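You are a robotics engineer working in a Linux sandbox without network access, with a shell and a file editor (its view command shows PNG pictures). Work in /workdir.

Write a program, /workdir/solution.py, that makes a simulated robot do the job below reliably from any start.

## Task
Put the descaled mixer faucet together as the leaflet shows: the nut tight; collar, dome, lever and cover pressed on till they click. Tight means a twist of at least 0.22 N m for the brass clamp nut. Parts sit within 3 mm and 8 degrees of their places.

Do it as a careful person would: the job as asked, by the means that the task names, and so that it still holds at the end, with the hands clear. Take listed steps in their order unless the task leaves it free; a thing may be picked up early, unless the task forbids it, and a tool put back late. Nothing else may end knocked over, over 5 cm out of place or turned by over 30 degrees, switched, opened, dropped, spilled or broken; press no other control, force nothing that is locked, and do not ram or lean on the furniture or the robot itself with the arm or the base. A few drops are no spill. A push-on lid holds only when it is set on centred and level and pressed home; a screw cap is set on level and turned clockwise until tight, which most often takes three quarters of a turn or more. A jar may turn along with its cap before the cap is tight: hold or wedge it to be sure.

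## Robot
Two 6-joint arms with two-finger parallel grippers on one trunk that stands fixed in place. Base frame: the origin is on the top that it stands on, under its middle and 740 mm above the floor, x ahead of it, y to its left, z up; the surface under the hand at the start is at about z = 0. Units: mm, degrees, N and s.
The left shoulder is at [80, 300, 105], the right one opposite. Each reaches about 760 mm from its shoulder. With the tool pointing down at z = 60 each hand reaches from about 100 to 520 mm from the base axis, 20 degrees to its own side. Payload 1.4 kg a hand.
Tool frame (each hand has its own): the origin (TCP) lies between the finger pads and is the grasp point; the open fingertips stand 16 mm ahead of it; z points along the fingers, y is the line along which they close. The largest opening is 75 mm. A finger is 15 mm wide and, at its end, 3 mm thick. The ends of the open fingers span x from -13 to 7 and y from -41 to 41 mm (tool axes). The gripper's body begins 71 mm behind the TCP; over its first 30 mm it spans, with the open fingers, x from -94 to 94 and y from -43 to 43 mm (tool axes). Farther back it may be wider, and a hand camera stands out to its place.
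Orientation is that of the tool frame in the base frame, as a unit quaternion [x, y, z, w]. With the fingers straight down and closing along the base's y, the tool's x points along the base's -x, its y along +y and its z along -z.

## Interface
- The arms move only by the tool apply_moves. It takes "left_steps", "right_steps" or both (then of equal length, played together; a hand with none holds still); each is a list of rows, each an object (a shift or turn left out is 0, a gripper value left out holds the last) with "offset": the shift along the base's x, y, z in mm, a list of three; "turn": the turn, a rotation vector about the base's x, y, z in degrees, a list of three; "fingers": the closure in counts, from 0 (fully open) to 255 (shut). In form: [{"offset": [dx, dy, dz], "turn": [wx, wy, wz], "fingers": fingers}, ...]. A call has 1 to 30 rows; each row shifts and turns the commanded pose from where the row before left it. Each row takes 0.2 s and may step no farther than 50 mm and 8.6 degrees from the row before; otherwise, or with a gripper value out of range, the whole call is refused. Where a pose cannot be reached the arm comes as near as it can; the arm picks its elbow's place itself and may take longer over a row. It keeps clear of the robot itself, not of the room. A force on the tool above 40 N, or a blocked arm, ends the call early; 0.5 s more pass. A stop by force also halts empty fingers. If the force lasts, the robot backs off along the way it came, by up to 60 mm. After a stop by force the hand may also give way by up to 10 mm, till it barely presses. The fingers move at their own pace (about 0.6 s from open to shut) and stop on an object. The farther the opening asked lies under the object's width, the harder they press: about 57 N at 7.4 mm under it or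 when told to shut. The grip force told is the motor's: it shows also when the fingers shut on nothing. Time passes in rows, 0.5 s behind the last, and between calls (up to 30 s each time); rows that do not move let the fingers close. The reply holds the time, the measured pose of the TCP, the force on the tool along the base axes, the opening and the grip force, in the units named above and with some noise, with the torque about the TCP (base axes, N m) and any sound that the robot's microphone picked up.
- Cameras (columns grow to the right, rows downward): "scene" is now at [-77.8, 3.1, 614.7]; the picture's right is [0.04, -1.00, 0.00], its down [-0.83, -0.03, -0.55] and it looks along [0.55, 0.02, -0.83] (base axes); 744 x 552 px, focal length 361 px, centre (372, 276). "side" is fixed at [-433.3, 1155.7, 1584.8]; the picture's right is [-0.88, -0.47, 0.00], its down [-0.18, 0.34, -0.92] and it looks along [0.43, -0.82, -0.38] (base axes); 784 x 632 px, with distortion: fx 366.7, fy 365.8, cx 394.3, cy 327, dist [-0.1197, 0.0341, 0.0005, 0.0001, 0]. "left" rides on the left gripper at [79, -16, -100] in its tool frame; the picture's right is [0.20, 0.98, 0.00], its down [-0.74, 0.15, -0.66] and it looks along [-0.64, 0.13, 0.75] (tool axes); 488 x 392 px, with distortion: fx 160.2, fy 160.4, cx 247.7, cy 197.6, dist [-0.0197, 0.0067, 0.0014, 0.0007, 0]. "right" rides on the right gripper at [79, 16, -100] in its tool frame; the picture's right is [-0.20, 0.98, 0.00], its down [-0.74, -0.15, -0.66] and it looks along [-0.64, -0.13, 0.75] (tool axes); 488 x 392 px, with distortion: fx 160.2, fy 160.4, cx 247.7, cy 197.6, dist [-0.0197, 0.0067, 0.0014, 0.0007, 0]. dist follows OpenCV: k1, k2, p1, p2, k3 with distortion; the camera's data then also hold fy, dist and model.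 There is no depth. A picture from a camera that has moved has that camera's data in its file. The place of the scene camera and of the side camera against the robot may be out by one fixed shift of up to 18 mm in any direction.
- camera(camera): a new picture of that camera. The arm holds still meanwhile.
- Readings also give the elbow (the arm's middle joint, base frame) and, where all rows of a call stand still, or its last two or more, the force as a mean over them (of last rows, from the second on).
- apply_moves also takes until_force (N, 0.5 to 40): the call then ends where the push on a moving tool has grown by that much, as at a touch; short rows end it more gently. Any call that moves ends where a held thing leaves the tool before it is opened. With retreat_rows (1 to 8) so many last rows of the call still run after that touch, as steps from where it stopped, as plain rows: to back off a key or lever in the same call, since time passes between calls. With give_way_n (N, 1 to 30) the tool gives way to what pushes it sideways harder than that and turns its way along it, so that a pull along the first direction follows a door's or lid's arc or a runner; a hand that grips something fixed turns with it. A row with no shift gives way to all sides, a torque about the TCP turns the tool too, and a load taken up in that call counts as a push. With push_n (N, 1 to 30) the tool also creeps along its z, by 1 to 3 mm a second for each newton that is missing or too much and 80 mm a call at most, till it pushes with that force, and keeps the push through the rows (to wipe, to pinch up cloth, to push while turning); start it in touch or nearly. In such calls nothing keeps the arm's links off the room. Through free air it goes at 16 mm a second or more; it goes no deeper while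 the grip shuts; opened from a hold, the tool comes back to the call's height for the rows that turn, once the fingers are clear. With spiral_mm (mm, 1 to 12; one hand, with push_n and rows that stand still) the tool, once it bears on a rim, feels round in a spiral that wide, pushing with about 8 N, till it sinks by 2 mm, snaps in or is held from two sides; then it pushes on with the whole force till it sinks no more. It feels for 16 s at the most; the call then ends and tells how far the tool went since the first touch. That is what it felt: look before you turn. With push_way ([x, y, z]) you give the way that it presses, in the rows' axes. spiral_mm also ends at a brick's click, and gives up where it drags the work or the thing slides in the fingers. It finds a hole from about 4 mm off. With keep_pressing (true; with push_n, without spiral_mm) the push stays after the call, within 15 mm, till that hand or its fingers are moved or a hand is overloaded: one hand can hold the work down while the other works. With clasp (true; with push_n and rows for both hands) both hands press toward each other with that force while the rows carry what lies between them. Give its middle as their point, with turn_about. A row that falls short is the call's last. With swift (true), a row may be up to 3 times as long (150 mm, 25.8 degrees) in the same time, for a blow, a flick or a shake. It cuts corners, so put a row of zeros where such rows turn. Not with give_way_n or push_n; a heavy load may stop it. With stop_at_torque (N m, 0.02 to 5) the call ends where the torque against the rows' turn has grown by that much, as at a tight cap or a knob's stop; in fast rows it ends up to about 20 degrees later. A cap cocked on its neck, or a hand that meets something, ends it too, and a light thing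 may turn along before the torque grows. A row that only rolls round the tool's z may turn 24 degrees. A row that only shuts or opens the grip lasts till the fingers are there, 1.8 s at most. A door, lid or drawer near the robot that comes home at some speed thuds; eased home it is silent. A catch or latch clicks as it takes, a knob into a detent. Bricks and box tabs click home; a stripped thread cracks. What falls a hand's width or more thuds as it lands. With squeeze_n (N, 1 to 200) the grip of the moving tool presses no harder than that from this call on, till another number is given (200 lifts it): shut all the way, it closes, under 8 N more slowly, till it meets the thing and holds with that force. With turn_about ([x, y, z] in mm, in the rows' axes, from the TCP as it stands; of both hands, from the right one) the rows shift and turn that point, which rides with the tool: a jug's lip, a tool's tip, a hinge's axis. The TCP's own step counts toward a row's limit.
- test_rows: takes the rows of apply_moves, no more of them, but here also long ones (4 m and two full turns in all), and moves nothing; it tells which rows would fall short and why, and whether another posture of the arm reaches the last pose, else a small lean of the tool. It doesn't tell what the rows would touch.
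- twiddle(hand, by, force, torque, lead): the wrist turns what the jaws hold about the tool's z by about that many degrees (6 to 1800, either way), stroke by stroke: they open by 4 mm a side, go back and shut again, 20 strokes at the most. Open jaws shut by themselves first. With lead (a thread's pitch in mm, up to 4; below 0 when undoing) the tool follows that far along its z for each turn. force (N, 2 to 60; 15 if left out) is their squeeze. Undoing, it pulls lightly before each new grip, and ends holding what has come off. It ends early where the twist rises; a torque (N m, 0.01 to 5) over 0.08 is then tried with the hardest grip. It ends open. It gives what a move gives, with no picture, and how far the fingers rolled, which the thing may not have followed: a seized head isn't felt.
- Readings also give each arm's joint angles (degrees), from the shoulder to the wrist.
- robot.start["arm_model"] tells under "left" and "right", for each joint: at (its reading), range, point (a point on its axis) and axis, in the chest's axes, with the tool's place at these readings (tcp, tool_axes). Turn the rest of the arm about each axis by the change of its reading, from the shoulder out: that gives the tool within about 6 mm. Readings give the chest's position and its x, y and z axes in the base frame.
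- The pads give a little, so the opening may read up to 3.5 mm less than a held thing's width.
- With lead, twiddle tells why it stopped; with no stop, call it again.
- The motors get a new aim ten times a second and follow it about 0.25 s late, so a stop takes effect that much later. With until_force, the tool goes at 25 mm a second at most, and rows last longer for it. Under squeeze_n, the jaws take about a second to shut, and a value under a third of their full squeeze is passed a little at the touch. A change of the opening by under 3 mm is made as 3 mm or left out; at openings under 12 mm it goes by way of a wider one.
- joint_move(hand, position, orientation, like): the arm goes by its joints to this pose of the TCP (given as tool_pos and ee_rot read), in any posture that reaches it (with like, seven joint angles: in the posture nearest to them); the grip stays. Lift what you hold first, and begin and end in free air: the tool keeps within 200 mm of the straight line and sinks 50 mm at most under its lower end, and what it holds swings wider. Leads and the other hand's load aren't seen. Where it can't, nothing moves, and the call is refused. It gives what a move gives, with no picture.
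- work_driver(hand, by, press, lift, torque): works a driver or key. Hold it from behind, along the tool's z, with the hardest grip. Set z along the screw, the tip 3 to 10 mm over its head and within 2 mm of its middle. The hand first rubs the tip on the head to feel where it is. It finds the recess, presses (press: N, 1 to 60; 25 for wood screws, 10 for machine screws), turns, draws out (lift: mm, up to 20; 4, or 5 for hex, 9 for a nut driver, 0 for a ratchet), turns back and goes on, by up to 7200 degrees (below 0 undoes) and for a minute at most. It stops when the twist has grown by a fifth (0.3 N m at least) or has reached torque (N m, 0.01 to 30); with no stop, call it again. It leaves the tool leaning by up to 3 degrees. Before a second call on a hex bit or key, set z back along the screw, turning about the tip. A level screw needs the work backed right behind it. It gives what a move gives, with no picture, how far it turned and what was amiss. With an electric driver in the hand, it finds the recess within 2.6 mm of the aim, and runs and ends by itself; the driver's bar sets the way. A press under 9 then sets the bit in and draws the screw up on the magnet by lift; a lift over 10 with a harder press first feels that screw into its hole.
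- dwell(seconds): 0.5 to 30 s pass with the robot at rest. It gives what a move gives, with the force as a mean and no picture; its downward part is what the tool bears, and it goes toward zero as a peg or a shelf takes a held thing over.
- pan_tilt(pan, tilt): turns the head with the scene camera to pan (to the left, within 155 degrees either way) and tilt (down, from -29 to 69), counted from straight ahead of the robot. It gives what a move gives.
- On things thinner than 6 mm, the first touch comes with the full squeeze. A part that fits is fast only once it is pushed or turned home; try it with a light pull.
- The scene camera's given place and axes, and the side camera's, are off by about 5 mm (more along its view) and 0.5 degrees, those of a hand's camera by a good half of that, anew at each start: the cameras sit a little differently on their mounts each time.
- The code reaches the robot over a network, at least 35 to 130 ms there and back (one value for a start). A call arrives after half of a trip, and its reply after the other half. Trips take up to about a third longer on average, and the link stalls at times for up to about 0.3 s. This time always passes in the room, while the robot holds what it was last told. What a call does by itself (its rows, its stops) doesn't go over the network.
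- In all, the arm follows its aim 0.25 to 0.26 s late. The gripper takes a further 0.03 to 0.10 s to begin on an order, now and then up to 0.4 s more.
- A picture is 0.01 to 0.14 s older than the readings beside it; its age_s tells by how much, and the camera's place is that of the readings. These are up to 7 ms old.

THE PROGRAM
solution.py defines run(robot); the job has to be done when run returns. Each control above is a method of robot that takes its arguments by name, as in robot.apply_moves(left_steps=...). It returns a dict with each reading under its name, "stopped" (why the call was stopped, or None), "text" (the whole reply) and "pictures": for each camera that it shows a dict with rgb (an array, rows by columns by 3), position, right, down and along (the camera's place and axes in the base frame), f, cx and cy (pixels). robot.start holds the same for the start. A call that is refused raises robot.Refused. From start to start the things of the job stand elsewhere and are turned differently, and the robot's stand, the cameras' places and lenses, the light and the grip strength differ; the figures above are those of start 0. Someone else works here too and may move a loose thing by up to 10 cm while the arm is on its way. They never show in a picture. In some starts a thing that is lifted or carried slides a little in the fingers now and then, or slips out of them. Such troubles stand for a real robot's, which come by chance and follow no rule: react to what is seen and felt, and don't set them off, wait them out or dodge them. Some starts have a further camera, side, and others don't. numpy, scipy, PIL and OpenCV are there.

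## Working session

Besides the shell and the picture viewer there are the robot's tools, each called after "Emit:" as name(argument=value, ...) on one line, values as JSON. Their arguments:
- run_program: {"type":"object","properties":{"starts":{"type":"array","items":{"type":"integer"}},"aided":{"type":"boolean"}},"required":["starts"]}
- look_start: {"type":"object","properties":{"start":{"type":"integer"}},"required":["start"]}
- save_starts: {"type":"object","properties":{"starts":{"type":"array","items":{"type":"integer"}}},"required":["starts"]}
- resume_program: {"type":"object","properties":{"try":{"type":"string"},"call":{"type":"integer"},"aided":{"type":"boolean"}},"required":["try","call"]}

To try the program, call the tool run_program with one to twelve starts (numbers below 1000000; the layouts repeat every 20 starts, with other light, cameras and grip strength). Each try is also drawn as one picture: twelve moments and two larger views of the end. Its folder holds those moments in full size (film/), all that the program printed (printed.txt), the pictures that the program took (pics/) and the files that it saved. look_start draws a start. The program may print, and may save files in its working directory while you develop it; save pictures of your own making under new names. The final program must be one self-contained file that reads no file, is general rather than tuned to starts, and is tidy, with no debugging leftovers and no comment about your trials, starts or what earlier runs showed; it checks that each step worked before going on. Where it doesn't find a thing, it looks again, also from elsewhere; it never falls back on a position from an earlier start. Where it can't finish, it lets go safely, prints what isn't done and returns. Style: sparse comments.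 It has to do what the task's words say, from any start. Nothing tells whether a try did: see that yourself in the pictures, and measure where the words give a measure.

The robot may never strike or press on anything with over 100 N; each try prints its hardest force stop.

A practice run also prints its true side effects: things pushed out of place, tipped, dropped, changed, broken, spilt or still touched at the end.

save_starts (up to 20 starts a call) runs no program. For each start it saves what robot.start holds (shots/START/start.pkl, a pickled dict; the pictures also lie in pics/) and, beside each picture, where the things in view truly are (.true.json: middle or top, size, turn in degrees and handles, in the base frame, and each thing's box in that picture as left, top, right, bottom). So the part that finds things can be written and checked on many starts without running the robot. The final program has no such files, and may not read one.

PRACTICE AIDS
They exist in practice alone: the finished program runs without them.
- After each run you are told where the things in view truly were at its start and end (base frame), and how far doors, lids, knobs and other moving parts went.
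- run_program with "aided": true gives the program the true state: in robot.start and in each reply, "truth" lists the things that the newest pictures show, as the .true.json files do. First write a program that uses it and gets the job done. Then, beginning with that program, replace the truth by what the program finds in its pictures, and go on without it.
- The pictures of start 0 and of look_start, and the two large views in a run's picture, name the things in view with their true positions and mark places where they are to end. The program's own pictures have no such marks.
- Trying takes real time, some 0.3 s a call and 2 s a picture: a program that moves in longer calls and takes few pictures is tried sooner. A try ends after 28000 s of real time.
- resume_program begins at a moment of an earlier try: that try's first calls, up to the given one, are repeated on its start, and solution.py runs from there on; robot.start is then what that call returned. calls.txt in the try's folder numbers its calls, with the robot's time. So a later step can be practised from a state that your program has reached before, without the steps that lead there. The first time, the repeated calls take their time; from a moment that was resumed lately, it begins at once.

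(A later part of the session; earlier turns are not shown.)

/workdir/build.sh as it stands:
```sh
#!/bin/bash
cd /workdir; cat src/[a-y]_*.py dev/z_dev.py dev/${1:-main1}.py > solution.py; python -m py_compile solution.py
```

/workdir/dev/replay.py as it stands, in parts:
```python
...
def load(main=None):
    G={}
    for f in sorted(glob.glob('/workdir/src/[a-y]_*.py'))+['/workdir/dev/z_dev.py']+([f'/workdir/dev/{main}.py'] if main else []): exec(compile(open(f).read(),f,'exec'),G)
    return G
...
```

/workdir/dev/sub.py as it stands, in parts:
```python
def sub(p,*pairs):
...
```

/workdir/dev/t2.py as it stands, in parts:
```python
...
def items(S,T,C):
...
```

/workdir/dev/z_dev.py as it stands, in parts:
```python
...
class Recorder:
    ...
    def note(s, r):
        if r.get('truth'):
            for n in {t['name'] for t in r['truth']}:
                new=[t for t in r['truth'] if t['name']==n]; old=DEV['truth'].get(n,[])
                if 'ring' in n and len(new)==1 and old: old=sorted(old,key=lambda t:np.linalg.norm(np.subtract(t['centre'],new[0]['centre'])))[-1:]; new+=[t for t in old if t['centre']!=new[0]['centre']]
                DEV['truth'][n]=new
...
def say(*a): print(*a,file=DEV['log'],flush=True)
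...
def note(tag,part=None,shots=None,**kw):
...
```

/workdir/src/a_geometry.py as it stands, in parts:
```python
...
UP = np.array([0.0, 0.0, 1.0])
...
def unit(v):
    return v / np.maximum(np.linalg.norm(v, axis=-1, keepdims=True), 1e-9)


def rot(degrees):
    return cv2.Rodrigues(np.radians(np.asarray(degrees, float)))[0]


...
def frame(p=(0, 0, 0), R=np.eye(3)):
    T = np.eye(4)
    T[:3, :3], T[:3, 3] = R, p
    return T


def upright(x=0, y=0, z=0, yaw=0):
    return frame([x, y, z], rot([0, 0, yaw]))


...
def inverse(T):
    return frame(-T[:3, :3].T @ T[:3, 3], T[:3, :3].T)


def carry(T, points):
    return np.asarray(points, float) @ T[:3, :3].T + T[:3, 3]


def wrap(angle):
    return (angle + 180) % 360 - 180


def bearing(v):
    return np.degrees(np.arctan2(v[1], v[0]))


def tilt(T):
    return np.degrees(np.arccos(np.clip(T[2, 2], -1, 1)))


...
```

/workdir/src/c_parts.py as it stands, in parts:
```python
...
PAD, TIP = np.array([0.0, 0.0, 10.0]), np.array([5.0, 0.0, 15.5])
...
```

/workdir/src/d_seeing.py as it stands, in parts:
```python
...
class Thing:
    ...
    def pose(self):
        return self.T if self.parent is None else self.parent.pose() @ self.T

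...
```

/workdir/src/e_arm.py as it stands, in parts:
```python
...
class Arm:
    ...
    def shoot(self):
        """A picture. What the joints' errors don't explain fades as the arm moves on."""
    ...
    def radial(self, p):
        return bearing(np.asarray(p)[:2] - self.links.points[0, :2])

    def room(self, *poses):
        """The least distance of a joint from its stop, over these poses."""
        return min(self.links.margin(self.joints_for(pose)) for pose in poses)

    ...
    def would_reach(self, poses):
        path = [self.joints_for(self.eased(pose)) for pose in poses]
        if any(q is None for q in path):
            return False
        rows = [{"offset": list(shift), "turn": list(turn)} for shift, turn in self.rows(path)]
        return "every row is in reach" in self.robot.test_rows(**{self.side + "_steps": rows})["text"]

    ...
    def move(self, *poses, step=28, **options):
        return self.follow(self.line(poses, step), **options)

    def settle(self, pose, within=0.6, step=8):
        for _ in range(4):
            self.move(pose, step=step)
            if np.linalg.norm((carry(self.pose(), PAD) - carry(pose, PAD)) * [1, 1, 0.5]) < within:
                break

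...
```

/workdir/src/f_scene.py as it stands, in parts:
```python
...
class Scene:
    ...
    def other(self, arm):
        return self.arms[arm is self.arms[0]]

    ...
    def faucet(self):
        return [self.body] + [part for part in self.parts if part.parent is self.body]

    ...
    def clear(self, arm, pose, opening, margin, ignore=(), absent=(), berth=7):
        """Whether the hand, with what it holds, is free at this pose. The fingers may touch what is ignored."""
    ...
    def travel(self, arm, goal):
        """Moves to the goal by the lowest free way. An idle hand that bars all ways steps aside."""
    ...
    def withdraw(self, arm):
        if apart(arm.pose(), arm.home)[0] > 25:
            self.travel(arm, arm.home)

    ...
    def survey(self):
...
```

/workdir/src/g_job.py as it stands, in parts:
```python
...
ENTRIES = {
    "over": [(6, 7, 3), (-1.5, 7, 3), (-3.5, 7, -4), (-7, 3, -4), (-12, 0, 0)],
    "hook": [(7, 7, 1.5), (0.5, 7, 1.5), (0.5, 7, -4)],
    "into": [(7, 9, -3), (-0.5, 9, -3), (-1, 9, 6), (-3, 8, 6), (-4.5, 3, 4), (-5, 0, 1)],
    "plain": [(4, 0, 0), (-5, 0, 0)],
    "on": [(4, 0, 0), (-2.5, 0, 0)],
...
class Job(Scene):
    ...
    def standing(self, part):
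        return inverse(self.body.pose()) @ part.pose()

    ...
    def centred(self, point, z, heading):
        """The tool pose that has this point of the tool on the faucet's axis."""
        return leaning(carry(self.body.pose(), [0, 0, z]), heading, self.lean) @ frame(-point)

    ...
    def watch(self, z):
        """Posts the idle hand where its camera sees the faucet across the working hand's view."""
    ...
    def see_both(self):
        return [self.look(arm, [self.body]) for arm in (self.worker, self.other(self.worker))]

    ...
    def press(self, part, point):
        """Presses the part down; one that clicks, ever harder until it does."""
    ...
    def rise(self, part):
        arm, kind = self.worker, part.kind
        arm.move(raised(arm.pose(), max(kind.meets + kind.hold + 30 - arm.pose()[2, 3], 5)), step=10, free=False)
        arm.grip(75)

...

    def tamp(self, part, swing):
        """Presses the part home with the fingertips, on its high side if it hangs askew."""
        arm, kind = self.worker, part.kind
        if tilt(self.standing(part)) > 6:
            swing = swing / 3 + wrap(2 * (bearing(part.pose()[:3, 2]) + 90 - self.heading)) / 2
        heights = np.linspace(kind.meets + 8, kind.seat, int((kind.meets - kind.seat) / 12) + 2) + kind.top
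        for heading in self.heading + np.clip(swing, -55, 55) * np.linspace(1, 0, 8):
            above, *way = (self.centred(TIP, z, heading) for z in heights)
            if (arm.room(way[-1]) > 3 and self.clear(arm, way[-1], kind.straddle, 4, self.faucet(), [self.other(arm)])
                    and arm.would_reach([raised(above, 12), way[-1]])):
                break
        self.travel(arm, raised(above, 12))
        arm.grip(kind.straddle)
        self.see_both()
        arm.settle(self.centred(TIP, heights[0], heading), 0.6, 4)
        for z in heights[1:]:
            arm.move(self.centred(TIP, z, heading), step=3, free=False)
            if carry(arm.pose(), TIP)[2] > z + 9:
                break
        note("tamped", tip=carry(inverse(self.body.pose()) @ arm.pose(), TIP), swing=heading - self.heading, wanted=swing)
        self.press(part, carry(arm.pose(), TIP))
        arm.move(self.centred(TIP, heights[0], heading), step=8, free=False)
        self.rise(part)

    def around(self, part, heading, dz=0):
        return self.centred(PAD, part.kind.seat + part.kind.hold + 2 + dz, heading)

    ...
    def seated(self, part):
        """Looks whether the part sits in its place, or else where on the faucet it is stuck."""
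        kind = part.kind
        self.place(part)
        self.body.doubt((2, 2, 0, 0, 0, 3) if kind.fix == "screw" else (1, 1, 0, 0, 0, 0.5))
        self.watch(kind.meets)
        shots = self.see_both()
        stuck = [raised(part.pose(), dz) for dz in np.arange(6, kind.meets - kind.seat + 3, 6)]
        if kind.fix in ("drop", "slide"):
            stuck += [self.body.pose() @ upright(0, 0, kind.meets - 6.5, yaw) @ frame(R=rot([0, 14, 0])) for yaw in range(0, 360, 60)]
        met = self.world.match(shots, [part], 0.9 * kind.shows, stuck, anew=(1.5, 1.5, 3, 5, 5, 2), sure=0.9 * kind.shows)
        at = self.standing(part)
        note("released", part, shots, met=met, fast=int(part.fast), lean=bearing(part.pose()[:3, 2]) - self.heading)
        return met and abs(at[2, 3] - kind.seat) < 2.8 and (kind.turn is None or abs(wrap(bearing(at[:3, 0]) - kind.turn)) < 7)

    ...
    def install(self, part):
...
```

View /tmp/a.png

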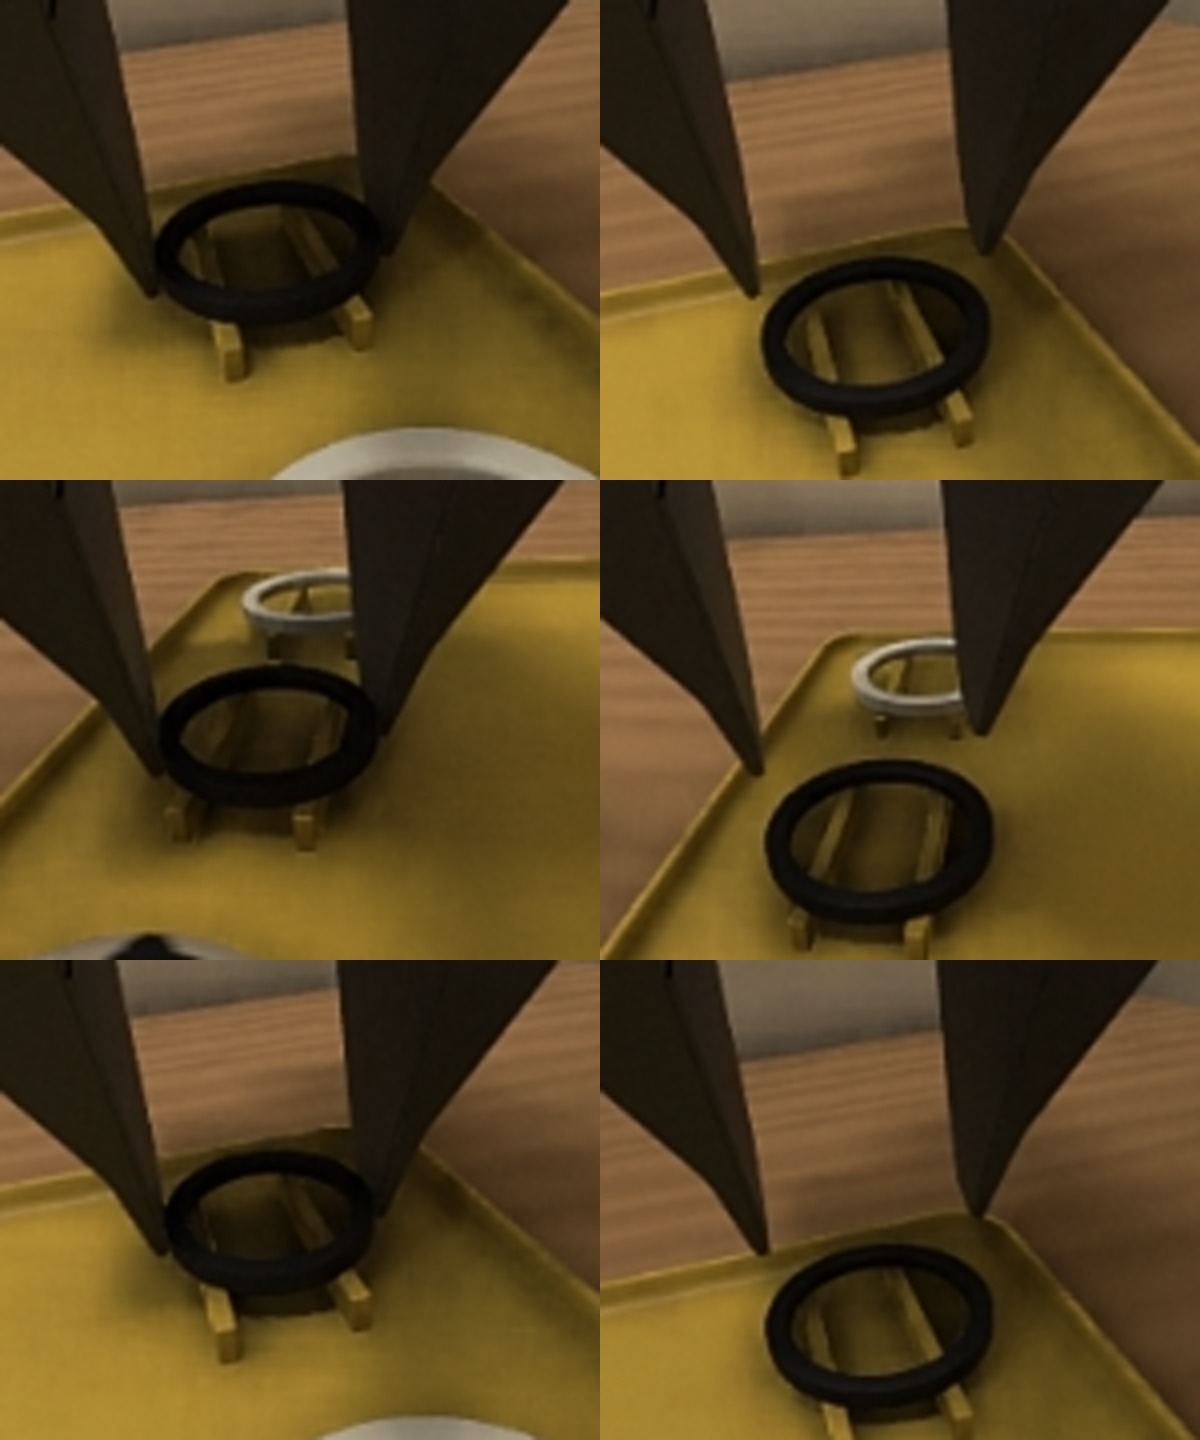

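```bash
cd /workdir; cp -r src old/src_029; cat dev/sub.py; python - <<'E'
import sys; sys.path.insert(0,'/workdir/dev')
from sub import sub
sub('/workdir/src/g_job.py',
(('    def tamp(self, part, swing):','    def around('),'''    def face(self, part):
        """Hands the work to the arm that can best put a finger on the high side of a part that hangs askew."""
        post, across = self.body.pose()[:3, 3], bearing(part.pose()[:3, 2]) + 90
        swings = {arm: wrap(2 * (across - arm.radial(post))) / 2 for arm in self.arms}
        arm = min(swings, key=lambda arm: abs(swings[arm]) - 10 * (arm is self.worker))
        if arm is not self.worker:
            self.withdraw(self.worker)
        self.worker, self.heading = arm, arm.radial(post)
        self.watch(part.kind.meets)
        return swings[arm]

    def tamp(self, part, swing):
        """Presses the part home with the fingertips; one that hangs askew is first levelled by its high side."""
        kind, at = part.kind, self.standing(part)
        first, inset = kind.meets + kind.top, np.zeros(3)
        if tilt(at) > 6:
            swing = swing / 4 + self.face(part)
            middle = kind.straddle / 2 + 1.5
            high = carry(at, middle * unit(at[2, :3] * [1, 1, 0]) + kind.top * UP)
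            first = max(first, high[2])
            inset = min(0, np.hypot(*high[:2]) + 1 - middle) * self.body.pose()[:3, :3] @ unit(high * [1, 1, 0])
        arm, heights = self.worker, np.linspace(kind.meets - 2, kind.seat, int((kind.meets - kind.seat) / 12) + 2) + kind.top
        for heading in self.heading + np.clip(swing, -55, 55) * np.linspace(1, 0, 8):
            above, lowest = self.centred(TIP, first + 20, heading), self.centred(TIP, heights[-1], heading)
            if (arm.room(lowest) > 3 and self.clear(arm, lowest, kind.straddle, 4, self.faucet(), [self.other(arm)])
                    and arm.would_reach([above, lowest])):
                break
        self.travel(arm, above)
        arm.grip(kind.straddle)
        self.see_both()
        arm.settle(frame(inset) @ self.centred(TIP, first + 7, heading), 0.6, 4)
        arm.move(frame(inset) @ self.centred(TIP, first, heading), self.centred(TIP, heights[0], heading), step=2, free=False)
        for z in heights[1:]:
            arm.move(self.centred(TIP, z, heading), step=3, free=False)
            if carry(arm.pose(), TIP)[2] > z + 7:
                break
        note("tamped", tip=carry(inverse(self.body.pose()) @ arm.pose(), TIP), swing=heading - self.heading, wanted=swing, inset=np.linalg.norm(inset), arm=arm.side)
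        self.press(part, carry(arm.pose(), TIP))
        arm.move(self.centred(TIP, first + 8, heading), step=8, free=False)
        self.rise(part)

'''),
('''            stuck += [self.body.pose() @ upright(0, 0, kind.meets - 6.5, yaw) @ frame(R=rot([0, 14, 0])) for yaw in range(0, 360, 60)]
''','''            stuck += [self.body.pose() @ upright(0, 0, kind.meets - 6, yaw) @ frame([angle / 15, 0, 0], rot([0, angle, 0]))
                      for yaw, angle in product(range(0, 360, 45), (14, 30))]
'''),
)
E
cat > dev/main6.py <<'E'
VARIANTS={
 'S1':(9.0,[(7,7,1.5),(-0.5,7,1.5),(-1.5,7,-3),(-4.5,2,-2)]),
 'S2':(9.0,[(7,7,2),(-1,7,2),(-2.5,6,-2.5),(-5,2,-2),(-6,0,0)]),
 'S3':(8.0,[(7,8,1.5),(-0.5,8,1.5),(-1.5,8,-3),(-5,3,-2.5)]),
}
def main(job):
    s=int(os.getcwd().split('start')[-1]); job.survey()
    seals=[job.parts[1],job.parts[3]]
    for k,p in enumerate(seals):
        v=list(VARIANTS)[(s+k)%len(VARIANTS)]; hold,way=VARIANTS[v]; ENTRIES['hook']=way
        p.kind=replace(p.kind,hold=hold,seat=75.3+5*k); say('VARIANT',v)
        def grip(arm,o,sq=200,_g=Arm.grip):
            if o==p.gape and p.parent is arm.palm:
                x=inverse(job.body.pose())@arm.pose()
                note('before',p,[arm.shoot()],tip=carry(x,[5.7,0,15.5]),corner=carry(inverse(p.pose())@arm.pose(),[5.7,0,15.5])[2],heading=job.heading-bearing(job.body.pose()[:3,0]))
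            _g(arm,o,sq)
        for a in job.arms: a.grip=grip.__get__(a)
        try: job.install(p)
        except Setback as e: say('FAILED',e); break
E
./build.sh main6
```

```text
def sub(p,*pairs):
    s=open(p).read()
    for a,b in pairs:
        if isinstance(a,tuple):
            i=s.index(a[0]); j=s.index(a[1],i); s=s[:i]+b+s[j:]
        else:
            assert s.count(a)==1,(p,a,s.count(a)); s=s.replace(a,b)
    open(p,'w').write(s)
```

Emit:
run_program(starts=[240,241,242,243,244,245,246,247,248], aided=true)

```text
start 240: the program ran to its end; ended at 202 s after 163 calls; force stops 0; side effects: none; picture: runs/030_start240/film.png
truly, at the start (base frame, mm): faucet body middle [335.0, 11.0, 80.0], turned -115.0 degrees; white glide ring middle [446.0, -201.0, 15.0], turned -92.0 degrees; black seal ring middle [440.0, -341.0, 15.0], turned -92.0 degrees; swivel spout middle [370.0, 345.0, 39.0], turned -90.0 degrees; black seal ring middle [361.0, -197.0, 15.0], turned -92.0 degrees; white glide ring middle [355.0, -337.0, 15.0], turned -92.0 degrees; blue mixer cartridge middle [266.0, -269.0, 41.0], turned -2.0 degrees; chrome collar middle [274.0, -193.0, 10.0], turned -92.0 degrees; brass clamp nut middle [267.0, -343.0, 18.0], turned -92.0 degrees; chrome dome middle [451.0, 210.0, 21.0], turned -90.0 degrees; mixer lever middle [308.0, 255.0, 20.0], turned -90.0 degrees; grey screw cover middle [278.0, 192.0, 10.0], turned -90.0 degrees; orange tray middle [363.0, 280.0, 17.0], turned -90.0 degrees; yellow tray middle [358.0, -267.0, 6.0], turned -92.0 degrees; faucet leaflet middle [623.0, 303.0, 133.0], turned -92.0 degrees; address label middle [340.0, 550.0, -225.0], turned -90.0 degrees
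truly, at the end (base frame, mm): faucet body middle [335.0, 11.0, 80.0], turned -115.0 degrees; white glide ring middle [446.0, -201.0, 15.0], turned -92.0 degrees; black seal ring middle [335.0, 10.0, 83.0], turned -38.0 degrees; swivel spout middle [370.0, 345.0, 39.0], turned -90.0 degrees; black seal ring middle [335.0, 11.0, 78.0], turned -63.0 degrees; white glide ring middle [355.0, -337.0, 15.0], turned -92.0 degrees; blue mixer cartridge middle [266.0, -269.0, 41.0], turned -2.0 degrees; chrome collar middle [274.0, -193.0, 10.0], turned -92.0 degrees; brass clamp nut middle [267.0, -343.0, 18.0], turned -92.0 degrees; chrome dome middle [451.0, 210.0, 21.0], turned -90.0 degrees; mixer lever middle [308.0, 255.0, 20.0], turned -90.0 degrees; grey screw cover middle [278.0, 192.0, 10.0], turned -90.0 degrees; orange tray middle [363.0, 280.0, 17.0], turned -90.0 degrees; yellow tray middle [358.0, -267.0, 6.0], turned -92.0 degrees; faucet leaflet middle [623.0, 303.0, 133.0], turned -92.0 degrees

start 241: the program ran to its end; ended at 215 s after 180 calls; force stops 0; side effects: none; picture: runs/030_start241/film.png
truly, at the start (base frame, mm): faucet body middle [387.0, -27.0, 80.0], turned -80.0 degrees; white glide ring middle [438.0, -251.0, 15.0], turned -84.0 degrees; black seal ring middle [453.0, -390.0, 15.0], turned -84.0 degrees; swivel spout middle [370.0, 295.0, 39.0], turned -90.0 degrees; black seal ring middle [353.0, -261.0, 15.0], turned -84.0 degrees; white glide ring middle [369.0, -400.0, 15.0], turned -84.0 degrees; blue mixer cartridge middle [270.0, -347.0, 41.0], turned 6.0 degrees; chrome collar middle [267.0, -270.0, 10.0], turned -84.0 degrees; brass clamp nut middle [282.0, -419.0, 18.0], turned -84.0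 degrees; chrome dome middle [451.0, 160.0, 21.0], turned -90.0 degrees; mixer lever middle [308.0, 205.0, 20.0], turned -90.0 degrees; yellow tray middle [361.0, -330.0, 6.0], turned -84.0 degrees; orange tray middle [363.0, 230.0, 17.0], turned -90.0 degrees; faucet leaflet middle [620.0, 235.0, 133.0], turned -89.0 degrees
truly, at the end (base frame, mm): faucet body middle [387.0, -27.0, 80.0], turned -80.0 degrees; white glide ring middle [438.0, -251.0, 15.0], turned -84.0 degrees; black seal ring middle [386.0, -27.0, 83.0], turned -31.0 degrees; swivel spout middle [370.0, 295.0, 39.0], turned -90.0 degrees; black seal ring middle [386.0, -26.0, 78.0], turned -50.0 degrees; white glide ring middle [369.0, -400.0, 15.0], turned -84.0 degrees; blue mixer cartridge middle [270.0, -347.0, 41.0], turned 6.0 degrees; chrome collar middle [267.0, -270.0, 10.0], turned -84.0 degrees; brass clamp nut middle [282.0, -419.0, 18.0], turned -84.0 degrees; chrome dome middle [451.0, 160.0, 21.0], turned -90.0 degrees; mixer lever middle [308.0, 205.0, 20.0], turned -90.0 degrees; grey screw cover middle [278.0, 142.0, 10.0], turned -90.0 degrees; orange tray middle [363.0, 230.0, 17.0], turned -90.0 degrees; yellow tray middle [361.0, -330.0, 6.0], turned -84.0 degrees; faucet leaflet middle [620.0, 235.0, 133.0], turned -89.0 degrees

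start 242: the program ran to its end; ended at 137 s after 120 calls; force stops 0; side effects: none; picture: runs/030_start242/film.png
truly, at the start (base frame, mm): faucet body middle [400.0, -20.0, 80.0], turned -78.0 degrees; white glide ring middle [478.0, -253.0, 15.0], turned -96.0 degrees; black seal ring middle [464.0, -392.0, 15.0], turned -96.0 degrees; swivel spout middle [370.0, 295.0, 39.0], turned -90.0 degrees; black seal ring middle [393.0, -244.0, 15.0], turned -96.0 degrees; white glide ring middle [379.0, -384.0, 15.0], turned -96.0 degrees; blue mixer cartridge middle [294.0, -311.0, 41.0], turned -6.0 degrees; chrome collar middle [307.0, -236.0, 10.0], turned -96.0 degrees; brass clamp nut middle [291.0, -385.0, 18.0], turned -96.0 degrees; chrome dome middle [451.0, 160.0, 21.0], turned -90.0 degrees; mixer lever middle [308.0, 205.0, 20.0], turned -90.0 degrees; yellow tray middle [386.0, -314.0, 6.0], turned -96.0 degrees; orange tray middle [363.0, 230.0, 17.0], turned -90.0 degrees; faucet leaflet middle [630.0, 236.0, 133.0], turned -89.0 degrees; label feeder middle [366.0, 500.0, -262.0], turned -90.0 degrees
truly, at the end (base frame, mm): faucet body middle [400.0, -20.0, 80.0], turned -78.0 degrees; white glide ring middle [478.0, -253.0, 15.0], turned -96.0 degrees; black seal ring middle [400.0, -20.0, 83.0], turned -38.0 degrees; swivel spout middle [370.0, 295.0, 39.0], turned -90.0 degrees; black seal ring middle [400.0, -20.0, 78.0], turned -60.0 degrees; white glide ring middle [379.0, -384.0, 15.0], turned -96.0 degrees; blue mixer cartridge middle [294.0, -311.0, 41.0], turned -6.0 degrees; chrome collar middle [307.0, -236.0, 10.0], turned -96.0 degrees; brass clamp nut middle [291.0, -385.0, 18.0], turned -96.0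 degrees; chrome dome middle [451.0, 160.0, 21.0], turned -90.0 degrees; mixer lever middle [308.0, 205.0, 20.0], turned -90.0 degrees; grey screw cover middle [278.0, 142.0, 10.0], turned -90.0 degrees; orange tray middle [363.0, 230.0, 17.0], turned -90.0 degrees; yellow tray middle [386.0, -314.0, 6.0], turned -96.0 degrees; faucet leaflet middle [630.0, 236.0, 133.0], turned -89.0 degrees

start 243: the program ran to its end; ended at 221 s after 177 calls; force stops 0; side effects: none; picture: runs/030_start243/film.png
truly, at the start (base frame, mm): faucet body middle [302.0, -145.0, 80.0], turned -95.0 degrees; white glide ring middle [400.0, -333.0, 15.0], turned -79.0 degrees; black seal ring middle [428.0, -470.0, 15.0], turned -79.0 degrees; swivel spout middle [320.0, 195.0, 39.0], turned -90.0 degrees; black seal ring middle [317.0, -350.0, 15.0], turned -79.0 degrees; white glide ring middle [344.0, -487.0, 15.0], turned -79.0 degrees; blue mixer cartridge middle [242.0, -443.0, 41.0], turned 11.0 degrees; chrome collar middle [231.0, -367.0, 10.0], turned -79.0 degrees; brass clamp nut middle [260.0, -515.0, 18.0], turned -79.0 degrees; chrome dome middle [401.0, 60.0, 21.0], turned -90.0 degrees; mixer lever middle [258.0, 105.0, 20.0], turned -90.0 degrees; grey screw cover middle [228.0, 42.0, 10.0], turned -90.0 degrees; yellow tray middle [330.0, -419.0, 6.0], turned -79.0 degrees; orange tray middle [313.0, 130.0, 17.0], turned -90.0 degrees; faucet leaflet middle [565.0, 114.0, 133.0], turned -90.0 degrees
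truly, at the end (base frame, mm): faucet body middle [302.0, -145.0, 80.0], turned -95.0 degrees; white glide ring middle [400.0, -333.0, 15.0], turned -79.0 degrees; black seal ring middle [302.0, -145.0, 83.0], turned -15.0 degrees; swivel spout middle [320.0, 195.0, 39.0], turned -90.0 degrees; black seal ring middle [302.0, -145.0, 78.0], turned -34.0 degrees; white glide ring middle [344.0, -487.0, 15.0], turned -79.0 degrees; blue mixer cartridge middle [242.0, -443.0, 41.0], turned 11.0 degrees; chrome collar middle [231.0, -367.0, 10.0], turned -79.0 degrees; brass clamp nut middle [260.0, -515.0, 18.0], turned -79.0 degrees; chrome dome middle [401.0, 60.0, 21.0], turned -90.0 degrees; mixer lever middle [258.0, 105.0, 20.0], turned -90.0 degrees; grey screw cover middle [228.0, 42.0, 10.0], turned -90.0 degrees; orange tray middle [313.0, 130.0, 17.0], turned -90.0 degrees; yellow tray middle [330.0, -419.0, 6.0], turned -79.0 degrees; faucet leaflet middle [565.0, 114.0, 133.0], turned -90.0 degrees

start 244: the program ran to its end; ended at 207 s after 172 calls; force stops 0; side effects: none; picture: runs/030_start244/film.png
truly, at the start (base frame, mm): faucet body middle [357.0, -53.0, 80.0], turned -82.0 degrees; white glide ring middle [447.0, -252.0, 15.0], turned -90.0 degrees; black seal ring middle [448.0, -392.0, 15.0], turned -90.0 degrees; swivel spout middle [370.0, 295.0, 39.0], turned -90.0 degrees; black seal ring middle [362.0, -252.0, 15.0], turned -90.0 degrees; white glide ring middle [363.0, -392.0, 15.0], turned -90.0 degrees; blue mixer cartridge middle [270.0, -329.0, 41.0], turned 0.0 degrees; chrome collar middle [275.0, -253.0, 10.0], turned -90.0 degrees; brass clamp nut middle [275.0, -403.0, 18.0], turned -90.0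 degrees; chrome dome middle [451.0, 160.0, 21.0], turned -90.0 degrees; mixer lever middle [308.0, 205.0, 20.0], turned -90.0 degrees; grey screw cover middle [278.0, 142.0, 10.0], turned -90.0 degrees; yellow tray middle [362.0, -322.0, 6.0], turned -90.0 degrees; orange tray middle [363.0, 230.0, 17.0], turned -90.0 degrees; faucet leaflet middle [618.0, 268.0, 133.0], turned -92.0 degrees; address label middle [340.0, 500.0, -225.0], turned -90.0 degrees
truly, at the end (base frame, mm): faucet body middle [357.0, -53.0, 80.0], turned -82.0 degrees; white glide ring middle [447.0, -252.0, 15.0], turned -90.0 degrees; black seal ring middle [356.0, -53.0, 83.0], turned -35.0 degrees; swivel spout middle [370.0, 295.0, 39.0], turned -90.0 degrees; black seal ring middle [357.0, -53.0, 78.0], turned -51.0 degrees; white glide ring middle [363.0, -392.0, 15.0], turned -90.0 degrees; blue mixer cartridge middle [270.0, -329.0, 41.0], turned 0.0 degrees; chrome collar middle [275.0, -253.0, 10.0], turned -90.0 degrees; brass clamp nut middle [275.0, -403.0, 18.0], turned -90.0 degrees; chrome dome middle [451.0, 160.0, 21.0], turned -90.0 degrees; mixer lever middle [308.0, 205.0, 20.0], turned -90.0 degrees; grey screw cover middle [278.0, 142.0, 10.0], turned -90.0 degrees; orange tray middle [363.0, 230.0, 17.0], turned -90.0 degrees; yellow tray middle [362.0, -322.0, 6.0], turned -90.0 degrees; faucet leaflet middle [618.0, 268.0, 133.0], turned -92.0 degrees

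start 245: the program ran to its end; ended at 247 s after 203 calls; force stops 0; side effects: none; picture: runs/030_start245/film.png
truly, at the start (base frame, mm): faucet body middle [301.0, 66.0, 80.0], turned -102.0 degrees; white glide ring middle [364.0, -155.0, 15.0], turned -90.0 degrees; black seal ring middle [363.0, -295.0, 15.0], turned -90.0 degrees; swivel spout middle [272.0, 393.0, 39.0], turned -90.0 degrees; black seal ring middle [279.0, -155.0, 15.0], turned -90.0 degrees; white glide ring middle [278.0, -295.0, 15.0], turned -90.0 degrees; blue mixer cartridge middle [187.0, -231.0, 41.0], turned 0.0 degrees; chrome collar middle [192.0, -155.0, 10.0], turned -90.0 degrees; brass clamp nut middle [190.0, -305.0, 18.0], turned -90.0 degrees; chrome dome middle [352.0, 258.0, 21.0], turned -90.0 degrees; mixer lever middle [209.0, 303.0, 20.0], turned -90.0 degrees; faucet leaflet middle [531.0, 362.0, 133.0], turned -90.0 degrees; yellow tray middle [279.0, -225.0, 6.0], turned -90.0 degrees; orange tray middle [264.0, 328.0, 17.0], turned -90.0 degrees
truly, at the end (base frame, mm): faucet body middle [301.0, 66.0, 80.0], turned -102.0 degrees; white glide ring middle [364.0, -155.0, 15.0], turned -90.0 degrees; black seal ring middle [301.0, 66.0, 83.0], turned -34.0 degrees; swivel spout middle [272.0, 393.0, 39.0], turned -90.0 degrees; black seal ring middle [300.0, 66.0, 78.0], turned -64.0 degrees; white glide ring middle [278.0, -295.0, 15.0], turned -90.0 degrees; blue mixer cartridge middle [187.0, -231.0, 41.0], turned 0.0 degrees; chrome collar middle [192.0, -155.0, 10.0], turned -90.0 degrees; brass clamp nut middle [190.0, -305.0, 18.0], turned -90.0 degrees; chrome dome middle [352.0, 258.0, 21.0], turned -90.0 degrees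; mixer lever middle [209.0, 303.0, 20.0], turned -90.0 degrees; grey screw cover middle [179.0, 240.0, 10.0], turned -90.0 degrees; orange tray middle [264.0, 328.0, 17.0], turned -90.0 degrees; yellow tray middle [279.0, -225.0, 6.0], turned -90.0 degrees; faucet leaflet middle [531.0, 362.0, 133.0], turned -90.0 degrees

start 246: the program ran to its end; ended at 235 s after 187 calls; force stops 0; side effects: none; picture: runs/030_start246/film.png
truly, at the start (base frame, mm): faucet body middle [318.0, 37.0, 80.0], turned -95.0 degrees; white glide ring middle [389.0, -142.0, 15.0], turned -88.0 degrees; black seal ring middle [395.0, -282.0, 15.0], turned -88.0 degrees; swivel spout middle [320.0, 395.0, 39.0], turned -90.0 degrees; black seal ring middle [305.0, -145.0, 15.0], turned -88.0 degrees; white glide ring middle [310.0, -285.0, 15.0], turned -88.0 degrees; blue mixer cartridge middle [215.0, -225.0, 41.0], turned 2.0 degrees; chrome collar middle [218.0, -148.0, 10.0], turned -88.0 degrees; brass clamp nut middle [222.0, -298.0, 18.0], turned -88.0 degrees; chrome dome middle [401.0, 260.0, 21.0], turned -90.0 degrees; mixer lever middle [258.0, 305.0, 20.0], turned -90.0 degrees; orange tray middle [313.0, 330.0, 17.0], turned -90.0 degrees; yellow tray middle [307.0, -215.0, 6.0], turned -88.0 degrees; faucet leaflet middle [586.0, 373.0, 133.0], turned -90.0 degrees
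truly, at the end (base frame, mm): faucet body middle [318.0, 37.0, 80.0], turned -95.0 degrees; white glide ring middle [389.0, -142.0, 15.0], turned -88.0 degrees; black seal ring middle [318.0, 37.0, 83.0], turned -37.0 degrees; swivel spout middle [320.0, 395.0, 39.0], turned -90.0 degrees; black seal ring middle [318.0, 37.0, 78.0], turned -56.0 degrees; white glide ring middle [310.0, -285.0, 15.0], turned -88.0 degrees; blue mixer cartridge middle [215.0, -225.0, 41.0], turned 2.0 degrees; chrome collar middle [218.0, -148.0, 10.0], turned -88.0 degrees; brass clamp nut middle [222.0, -298.0, 18.0], turned -88.0 degrees; chrome dome middle [401.0, 260.0, 21.0], turned -90.0 degrees; mixer lever middle [258.0, 305.0, 20.0], turned -90.0 degrees; grey screw cover middle [228.0, 242.0, 10.0], turned -90.0 degrees; yellow tray middle [307.0, -215.0, 6.0], turned -88.0 degrees; orange tray middle [313.0, 330.0, 17.0], turned -90.0 degrees; faucet leaflet middle [586.0, 373.0, 133.0], turned -90.0 degrees

start 247: the program ran to its end; ended at 216 s after 175 calls; force stops 0; side effects: none; picture: runs/030_start247/film.png
truly, at the start (base frame, mm): faucet body middle [286.0, -44.0, 80.0], turned -104.0 degrees; white glide ring middle [416.0, -244.0, 15.0], turned -85.0 degrees; black seal ring middle [427.0, -384.0, 15.0], turned -85.0 degrees; swivel spout middle [321.0, 298.0, 39.0], turned -91.0 degrees; black seal ring middle [331.0, -251.0, 15.0], turned -85.0 degrees; white glide ring middle [343.0, -391.0, 15.0], turned -85.0 degrees; blue mixer cartridge middle [246.0, -335.0, 41.0], turned 5.0 degrees; chrome collar middle [245.0, -258.0, 10.0], turned -85.0 degrees; brass clamp nut middle [256.0, -408.0, 18.0], turned -85.0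 degrees; chrome dome middle [400.0, 162.0, 21.0], turned -91.0 degrees; mixer lever middle [258.0, 209.0, 20.0], turned -91.0 degrees; grey screw cover middle [227.0, 146.0, 10.0], turned -91.0 degrees; yellow tray middle [337.0, -321.0, 6.0], turned -85.0 degrees; orange tray middle [313.0, 233.0, 17.0], turned -91.0 degrees; faucet leaflet middle [563.0, 240.0, 133.0], turned -90.0 degrees; label feeder middle [316.0, 500.0, -262.0], turned -90.0 degrees
truly, at the end (base frame, mm): faucet body middle [286.0, -44.0, 80.0], turned -104.0 degrees; white glide ring middle [416.0, -244.0, 15.0], turned -85.0 degrees; black seal ring middle [286.0, -44.0, 83.0], turned -16.0 degrees; swivel spout middle [321.0, 298.0, 39.0], turned -91.0 degrees; black seal ring middle [286.0, -44.0, 78.0], turned -40.0 degrees; white glide ring middle [343.0, -391.0, 15.0], turned -85.0 degrees; blue mixer cartridge middle [246.0, -335.0, 41.0], turned 5.0 degrees; chrome collar middle [245.0, -258.0, 10.0], turned -85.0 degrees; brass clamp nut middle [256.0, -408.0, 18.0], turned -85.0 degrees; chrome dome middle [400.0, 162.0, 21.0], turned -91.0 degrees; mixer lever middle [258.0, 209.0, 20.0], turned -91.0 degrees; grey screw cover middle [227.0, 146.0, 10.0], turned -91.0 degrees; orange tray middle [313.0, 233.0, 17.0], turned -91.0 degrees; yellow tray middle [337.0, -321.0, 6.0], turned -85.0 degrees; faucet leaflet middle [563.0, 240.0, 133.0], turned -90.0 degrees

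start 248: the program ran to its end; ended at 187 s after 154 calls; force stops 0; side effects: none; picture: runs/030_start248/film.png
truly, at the start (base frame, mm): faucet body middle [307.0, 65.0, 80.0], turned -69.0 degrees; white glide ring middle [391.0, -149.0, 15.0], turned -82.0 degrees; black seal ring middle [410.0, -288.0, 15.0], turned -82.0 degrees; swivel spout middle [320.0, 395.0, 39.0], turned -90.0 degrees; black seal ring middle [307.0, -161.0, 15.0], turned -82.0 degrees; white glide ring middle [326.0, -299.0, 15.0], turned -82.0 degrees; blue mixer cartridge middle [226.0, -249.0, 41.0], turned 8.0 degrees; chrome collar middle [220.0, -173.0, 10.0], turned -82.0 degrees; brass clamp nut middle [240.0, -321.0, 18.0], turned -82.0 degrees; chrome dome middle [401.0, 260.0, 21.0], turned -90.0 degrees; mixer lever middle [258.0, 305.0, 20.0], turned -90.0 degrees; orange tray middle [313.0, 330.0, 17.0], turned -90.0 degrees; yellow tray middle [316.0, -230.0, 6.0], turned -82.0 degrees; faucet leaflet middle [568.0, 336.0, 133.0], turned -91.0 degrees
truly, at the end (base frame, mm): faucet body middle [307.0, 65.0, 80.0], turned -69.0 degrees; white glide ring middle [391.0, -149.0, 15.0], turned -82.0 degrees; black seal ring middle [308.0, 65.0, 83.0], turned -24.0 degrees; swivel spout middle [320.0, 395.0, 39.0], turned -90.0 degrees; black seal ring middle [307.0, 65.0, 78.0], turned -54.0 degrees; white glide ring middle [326.0, -299.0, 15.0], turned -82.0 degrees; blue mixer cartridge middle [226.0, -249.0, 41.0], turned 8.0 degrees; chrome collar middle [221.0, -172.0, 10.0], turned -82.0 degrees; brass clamp nut middle [240.0, -321.0, 18.0], turned -82.0 degrees; chrome dome middle [401.0, 260.0, 21.0], turned -90.0 degrees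; mixer lever middle [258.0, 305.0, 20.0], turned -90.0 degrees; grey screw cover middle [228.0, 242.0, 10.0], turned -90.0 degrees; orange tray middle [313.0, 330.0, 17.0], turned -90.0 degrees; yellow tray middle [316.0, -230.0, 6.0], turned -82.0 degrees; faucet leaflet middle [568.0, 336.0, 133.0], turned -91.0 degrees
```

```bash
cd /workdir; for s in 240 241 242 243 244 245 246 247 248; do echo "== $s"; grep -h "VARIANT\|before\|released BR\|tamped\|SETBACK\|BLOCKED\|WEDGED\|FAILED" runs/030_start$s/log.txt | sed 's/\[ */[/g; s/  */ /g; s/ \]/]/g; s/| body[.0-9]* //g; s/fast=0//; s/ y[-0-9.]*//g' | cut -c1-170 | head -14; done
```

```text
== 240
VARIANT S1
[84] before BR on [-0.9 0.5 157.1] t2.5 palm [0 0 0][0 0 0] TRUE [0 1 154] t4 | #17 tip=[-23.9 7.9 159.7] corner=2.0 heading=-105.2
[89] released BR on [-0.5 -0.4 122.5] t9.9 TRUE [0 0 117] t10 #18 met=0.78  lean=-206.6
[112] tamped tip=[3. 0.3 81.3] swing=-21.2 wanted=-21.2 inset=0.0 arm=left
[119] released BR on [0.1 -0.1 75.3] t0.1 TRUE [0 0 75] t0 #19 met=0.74  lean=58.9
VARIANT S2
[158] before BR on [0.1 -0.1 157.8] t0.5 palm [-1 -1 1][-4 0 1] TRUE [0 0 154] t3 | #25 tip=[-22.5 9.3 161.4] corner=3.3 heading=-105.7
[163] released BR on [0. -0.2 78.7] t0.3 TRUE [0 1 80] t0 #26 met=0.56  lean=67.0
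== 241
VARIANT S2
[83] before BR on [-0.5 -1.2 159.2] t0.7 palm [1 0 0][0 0 0] TRUE [1 -3 158] t1 | #17 tip=[-10.8 20.6 159.6] corner=0.26 heading=209.2
[88] released BR on [0.1 -1. 153.3] t25.4 TRUE [2 -2 140] t25 #18 met=0.73  lean=80.1
[99] tamped tip=[-0.2 -2.5 160.6] swing=0.0 wanted=-9.7 inset=4.4 arm=right
[106] released BR on [-0.1 0.4 151.5] t11.6 TRUE [0 -1 143] t12 #19 met=0.77  lean=37.1
[129] tamped tip=[-0.7 0.4 82.6] swing=11.6 wanted=20.2 inset=0.2 arm=left
[136] released BR on [0. -0. 75.2] t0.1 TRUE [1 -1 75] t0 #20 met=0.68  lean=-81.0
VARIANT S3
[175] before BR on [0.1 0.4 158.3] t2.8 palm [2 0 0][-3 0 2] TRUE [0 -1 155] t4 | #26 tip=[-9.5 22.2 160.] corner=0.5 heading=209.1
[180] released BR on [-0.2 -0. 79.8] t0.2 TRUE [1 0 80] t0 #27 met=0.61  lean=22.7
== 242
VARIANT S3
[81] before BR on [-1.1 0.5 157.6] t3.1 palm [3 0 0][0 0 0] TRUE [0 0 155] t3 | #17 tip=[-11.7 22. 159.8] corner=1.4 heading=206.4
[86] released BR on [0.2 -0.6 75.7] t3.3 TRUE [0 0 75] t0 #18 met=0.62  lean=64.4
VARIANT S1
[115] before BR on [-0.5 0.9 157.5] t2.5 palm [3 0 0][-1 0 0] TRUE [0 0 155] t3 | #24 tip=[-10.3 22.8 159.6] corner=1.3 heading=206.4
[120] released BR on [-0.4 -0.5 79.7] t0.3 TRUE [0 0 80] t0 #25 met=0.6  lean=25.3
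== 243
VARIANT S1
[87] before BR on [-1. -0.2 158.5] t2.3 palm [0 0 -1][-1 1 0] TRUE [0 0 155] t4 | #17 tip=[-13.5 20.7 159.7] corner=0.32 heading=-143.5
[92] released BR on [-0.1 0. 75.4] t0.1 TRUE [0 0 75] t0 #18 met=0.61  lean=69.5
VARIANT S2
[108] SETBACK the grip missed the black seal ring
[150] before BR on [-0.5 -0.1 156.7] t0.5 palm [2 0 0][1 -1 0] TRUE [0 0 152] t4 | #27 tip=[-15.3 19. 159.1] corner=2.3 heading=-143.4
[155] released BR on [0.4 0.2 75.2] t0.1 TRUE [0 0 75] t0 #28 met=0.69  lean=-202.8
[170] tamped tip=[2.8 1.7 85.9] swing=0.0 wanted=0 inset=0.0 arm=right
[177] released BR on [-0.2 -0.3 80.] t0.1 TRUE [0 0 80] t0 #29 met=0.66  lean=12.0
== 244
VARIANT S2
[87] before BR on [-0.4 -1.4 158.3] t0.9 palm [2 0 -1][0 0 0] TRUE [0 0 155] t4 | #17 tip=[-12.7 19.2 158.9] corner=0.65 heading=212.6
[92] released BR on [0. -0.5 75.7] t0.2 TRUE [0 0 75] t0 #18 met=0.67  lean=90.7
VARIANT S3
[125] before BR on [-0.1 -0.7 159.6] t3.5 palm [-1 0 0][-1 1 1] TRUE [2 -3 156] t4 | #24 tip=[-10.3 21.3 160.2] corner=-0.85 heading=212.7
[130] released BR on [0.5 -2.1 154.9] t31.8 TRUE [2 -3 136] t31 #25 met=0.75  lean=76.6
[140] tamped tip=[3.5 -3.2 155.] swing=0.0 wanted=-13.2 inset=7.3 arm=right
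[147] released BR on [-0.2 0.1 152.4] t16.3 TRUE [0 0 142] t16 #26 met=0.77  lean=85.3
[165] tamped tip=[2.2 0.3 86.9] swing=-14.7 wanted=-14.7 inset=1.2 arm=right
[172] released BR on [-0.1 -0.3 80.2] t0.2 TRUE [1 0 80] t0 #27 met=0.55  lean=25.9
== 245
VARIANT S3
[92] before BR on [-0.8 -0.7 159.2] t3.2 palm [2 0 0][-3 -2 1] TRUE [2 -2 156] t4 | #17 tip=[-23.1 8.4 161.] corner=1.1 heading=-109.9
[97] released BR on [0. -0.4 153.2] t21.3 TRUE [1 -1 143] t21 #18 met=0.77  lean=63.3
[106] tamped tip=[-1.5 -7.6 161.8] swing=0.0 wanted=-26.3 inset=2.7 arm=right
[113] released BR on [-0.4 -0. 152.3] t15.9 TRUE [1 -1 143] t16 #19 met=0.74  lean=43.3
[124] tamped tip=[-0.6 -5.1 161.3] swing=0.0 wanted=-56.5 inset=1.2 arm=right
[131] released BR on [-0.1 0. 152.] t11.5 TRUE [0 0 144] t12 #20 met=0.72  lean=2.5
[153] tamped tip=[1.6 -0.8 82.1] swing=0.0 wanted=22.0 inset=0.44 arm=left
[160] released BR on [-0.2 0.4 75.5] t0.0 TRUE [1 0 75] t0 #21 met=0.65  lean=-28.1
VARIANT S1
[198] before BR on [-0.5 -0.7 158.6] t2.3 palm [1 0 0][0 0 0] TRUE [1 -1 155] t3 | #27 tip=[-22.1 9.9 160.5] corner=0.96 heading=-110.3
[203] released BR on [0.1 -0.1 80.5] t0.1 TRUE [0 0 80] t0 #28 met=0.57  lean=46.2
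== 246
VARIANT S1
[74] before BR on [-0.3 -0.5 157.9] t2.1 palm [1 0 1][-4 -2 2] TRUE [2 -2 157] t3 | #14 tip=[-18.8 14.6 162.3] corner=3.1 heading=-123.4
[79] released BR on [0.4 -0.7 153.2] t24.7 TRUE [1 -2 140] t25 #15 met=0.76  lean=80.2
[91] tamped tip=[3.4 -4.7 154.2] swing=0.0 wanted=-9.5 inset=4.1 arm=right
[98] released BR on [-0.4 -0.3 152.1] t16.0 TRUE [1 -1 144] t16 #16 met=0.79  lean=77.2
[113] tamped tip=[1.7 0.2 80.8] swing=0.0 wanted=-22.5 inset=1.3 arm=right
[120] released BR on [0.5 -0.1 76.4] t3.3 TRUE [0 0 75] t0 #17 met=0.7  lean=93.2
VARIANT S2
[152] before BR on [-0.2 -1.6 155.5] t0.5 palm [0 0 1][2 0 -1] TRUE [0 -1 153] t3 | #23 tip=[-18.5 13.7 158.8] corner=3.1 heading=-124.1
[157] released BR on [-0.2 0.3 122.5] t9.6 TRUE [0 0 117] t10 #24 met=0.74  lean=4.8
[180] tamped tip=[0.1 0.3 86.4] swing=11.3 wanted=11.3 inset=0.0 arm=left
[187] released BR on [-0.3 0.2 79.9] t0.1 TRUE [0 0 80] t0 #25 met=0.57  lean=68.5
== 247
VARIANT S2
[93] before BR on [1.9 -0.8 158.7] t0.8 palm [1 -1 -1][-1 -1 0] TRUE [3 -1 158] t2 | #19 tip=[-18.7 10.5 158.] corner=-0.43 heading=-115.6
[98] released BR on [0.8 -0.3 153.5] t27.3 TRUE [2 -1 140] t27 #20 met=0.75  lean=84.7
[108] tamped tip=[1. -2.5 160.2] swing=0.0 wanted=-5.1 inset=4.8 arm=right
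[115] released BR on [-0.2 0.1 151.6] t13.3 TRUE [0 -1 143] t14 #21 met=0.74  lean=33.5
[131] tamped tip=[1.5 -0.8 81.4] swing=0.0 wanted=-66.5 inset=0.65 arm=right
[138] released BR on [0. -0.1 75.1] t0.1 TRUE [0 0 75] t0 #22 met=0.72  lean=85.5
VARIANT S3
[170] before BR on [-0.2 -0.2 158.2] t3.2 palm [0 0 0][1 1 0] TRUE [0 -1 153] t6 | #28 tip=[-21. 12.1 160.4] corner=1.2 heading=-115.9
[175] released BR on [-0. -0.2 77.9] t0.2 TRUE [0 0 80] t0 #29 met=0.58  lean=80.4
== 248
VARIANT S3
[87] before BR on [-1. 0.7 158.3] t2.9 palm [0 -1 2][-7 -5 4] TRUE [0 -1 151] t8 | #16 tip=[-13.2 21.7 160.3] corner=0.98 heading=214.9
[92] released BR on [-0.2 -0. 75.8] t2.1 TRUE [0 0 75] t0 #17 met=0.72  lean=-230.8
VARIANT S1
[124] before BR on [-0.8 1.7 157.4] t2.3 palm [1 0 0][0 0 0] TRUE [0 0 155] t3 | #23 tip=[-13. 22.5 159.9] corner=1.2 heading=214.6
[129] released BR on [-0.1 -0.2 75.2] t0.2 TRUE [0 0 75] t0 #24 met=0.76  lean=-229.9
[147] tamped tip=[0.3 -2.1 87.] swing=0.0 wanted=0 inset=0.0 arm=right
[154] released BR on [-0.5 -0.4 79.6] t0.2 TRUE [-1 0 80] t0 #25 met=0.68  lean=27.5
```

```bash
cd /workdir; python - <<'E'
import pickle,numpy as np
for run,lo,hi in (('030_start244',130,137),('030_start247',115,124),('030_start245',113,120)):
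    st,calls=pickle.load(open(f'/workdir/runs/{run}/calls.pkl','rb'))
    for k in range(lo,hi):
        n,kw,r=calls[k]
        print(run[-3:],k+1,n,[ (s,len(v)) for s,v in kw.items() if 'steps' in s], r['text'][:200].replace('\n',' ') if n=='test_rows' else r.get('right_joint angles'))
print(st['arm_model']['right']['range'])
E
```

```text
244 131 test_rows [('right_steps', 1)] every row is in reach
244 132 apply_moves [('right_steps', 4)] [39.8, 11.8, 0.0, 73.7, 66.6, 91.3, 1.7]
244 133 apply_moves [('right_steps', 1)] [39.8, 11.8, 0.0, 73.7, 66.6, 91.0, 1.7]
244 134 camera [] None
244 135 camera [] None
244 136 apply_moves [('right_steps', 8)] [41.5, 11.0, 0.0, 77.8, 63.1, 91.0, 3.3]
244 137 apply_moves [('right_steps', 4)] [41.4, 10.9, 0.0, 77.9, 63.0, 91.0, 3.5]
247 116 test_rows [('right_steps', 1)] every row is in reach
247 117 apply_moves [('right_steps', 4)] [49.6, -8.1, 0.0, 98.2, 51.8, 88.1, 1.8]
247 118 apply_moves [('right_steps', 1)] [49.6, -8.1, 0.0, 98.2, 51.8, 88.1, 1.8]
247 119 camera [] None
247 120 camera [] None
247 121 apply_moves [('right_steps', 7)] [49.5, -8.7, 0.0, 102.1, 48.5, 88.2, 1.8]
247 122 apply_moves [('right_steps', 4)] [49.5, -8.6, 0.0, 101.9, 48.6, 88.1, 1.5]
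247 123 apply_moves [('right_steps', 4)] [49.3, -8.6, 0.0, 101.7, 48.8, 87.9, 1.6]
247 124 apply_moves [('right_steps', 9)] [49.0, -9.0, 0.0, 104.1, 47.0, 88.1, 1.5]
245 114 test_rows [('right_steps', 1)] every row is in reach
245 115 apply_moves [('right_steps', 4)] [57.4, 12.6, 0.0, 75.7, 53.1, 88.5, -1.1]
245 116 apply_moves [('right_steps', 1)] [57.4, 12.6, 0.0, 75.7, 53.1, 88.5, -1.2]
245 117 camera [] None
245 118 camera [] None
245 119 apply_moves [('right_steps', 8)] [57.5, 12.7, 0.0, 79.4, 50.0, 88.6, -1.0]
245 120 apply_moves [('right_steps', 4)] [57.4, 13.0, 0.0, 78.5, 50.5, 88.9, -1.0]
[[-148.0, 173.0], [-88.0, 118.0], [0.0, 0.0], [2.0, 175.0], [-88.0, 88.0], [2.0, 178.0], [-118.0, 118.0]]
```

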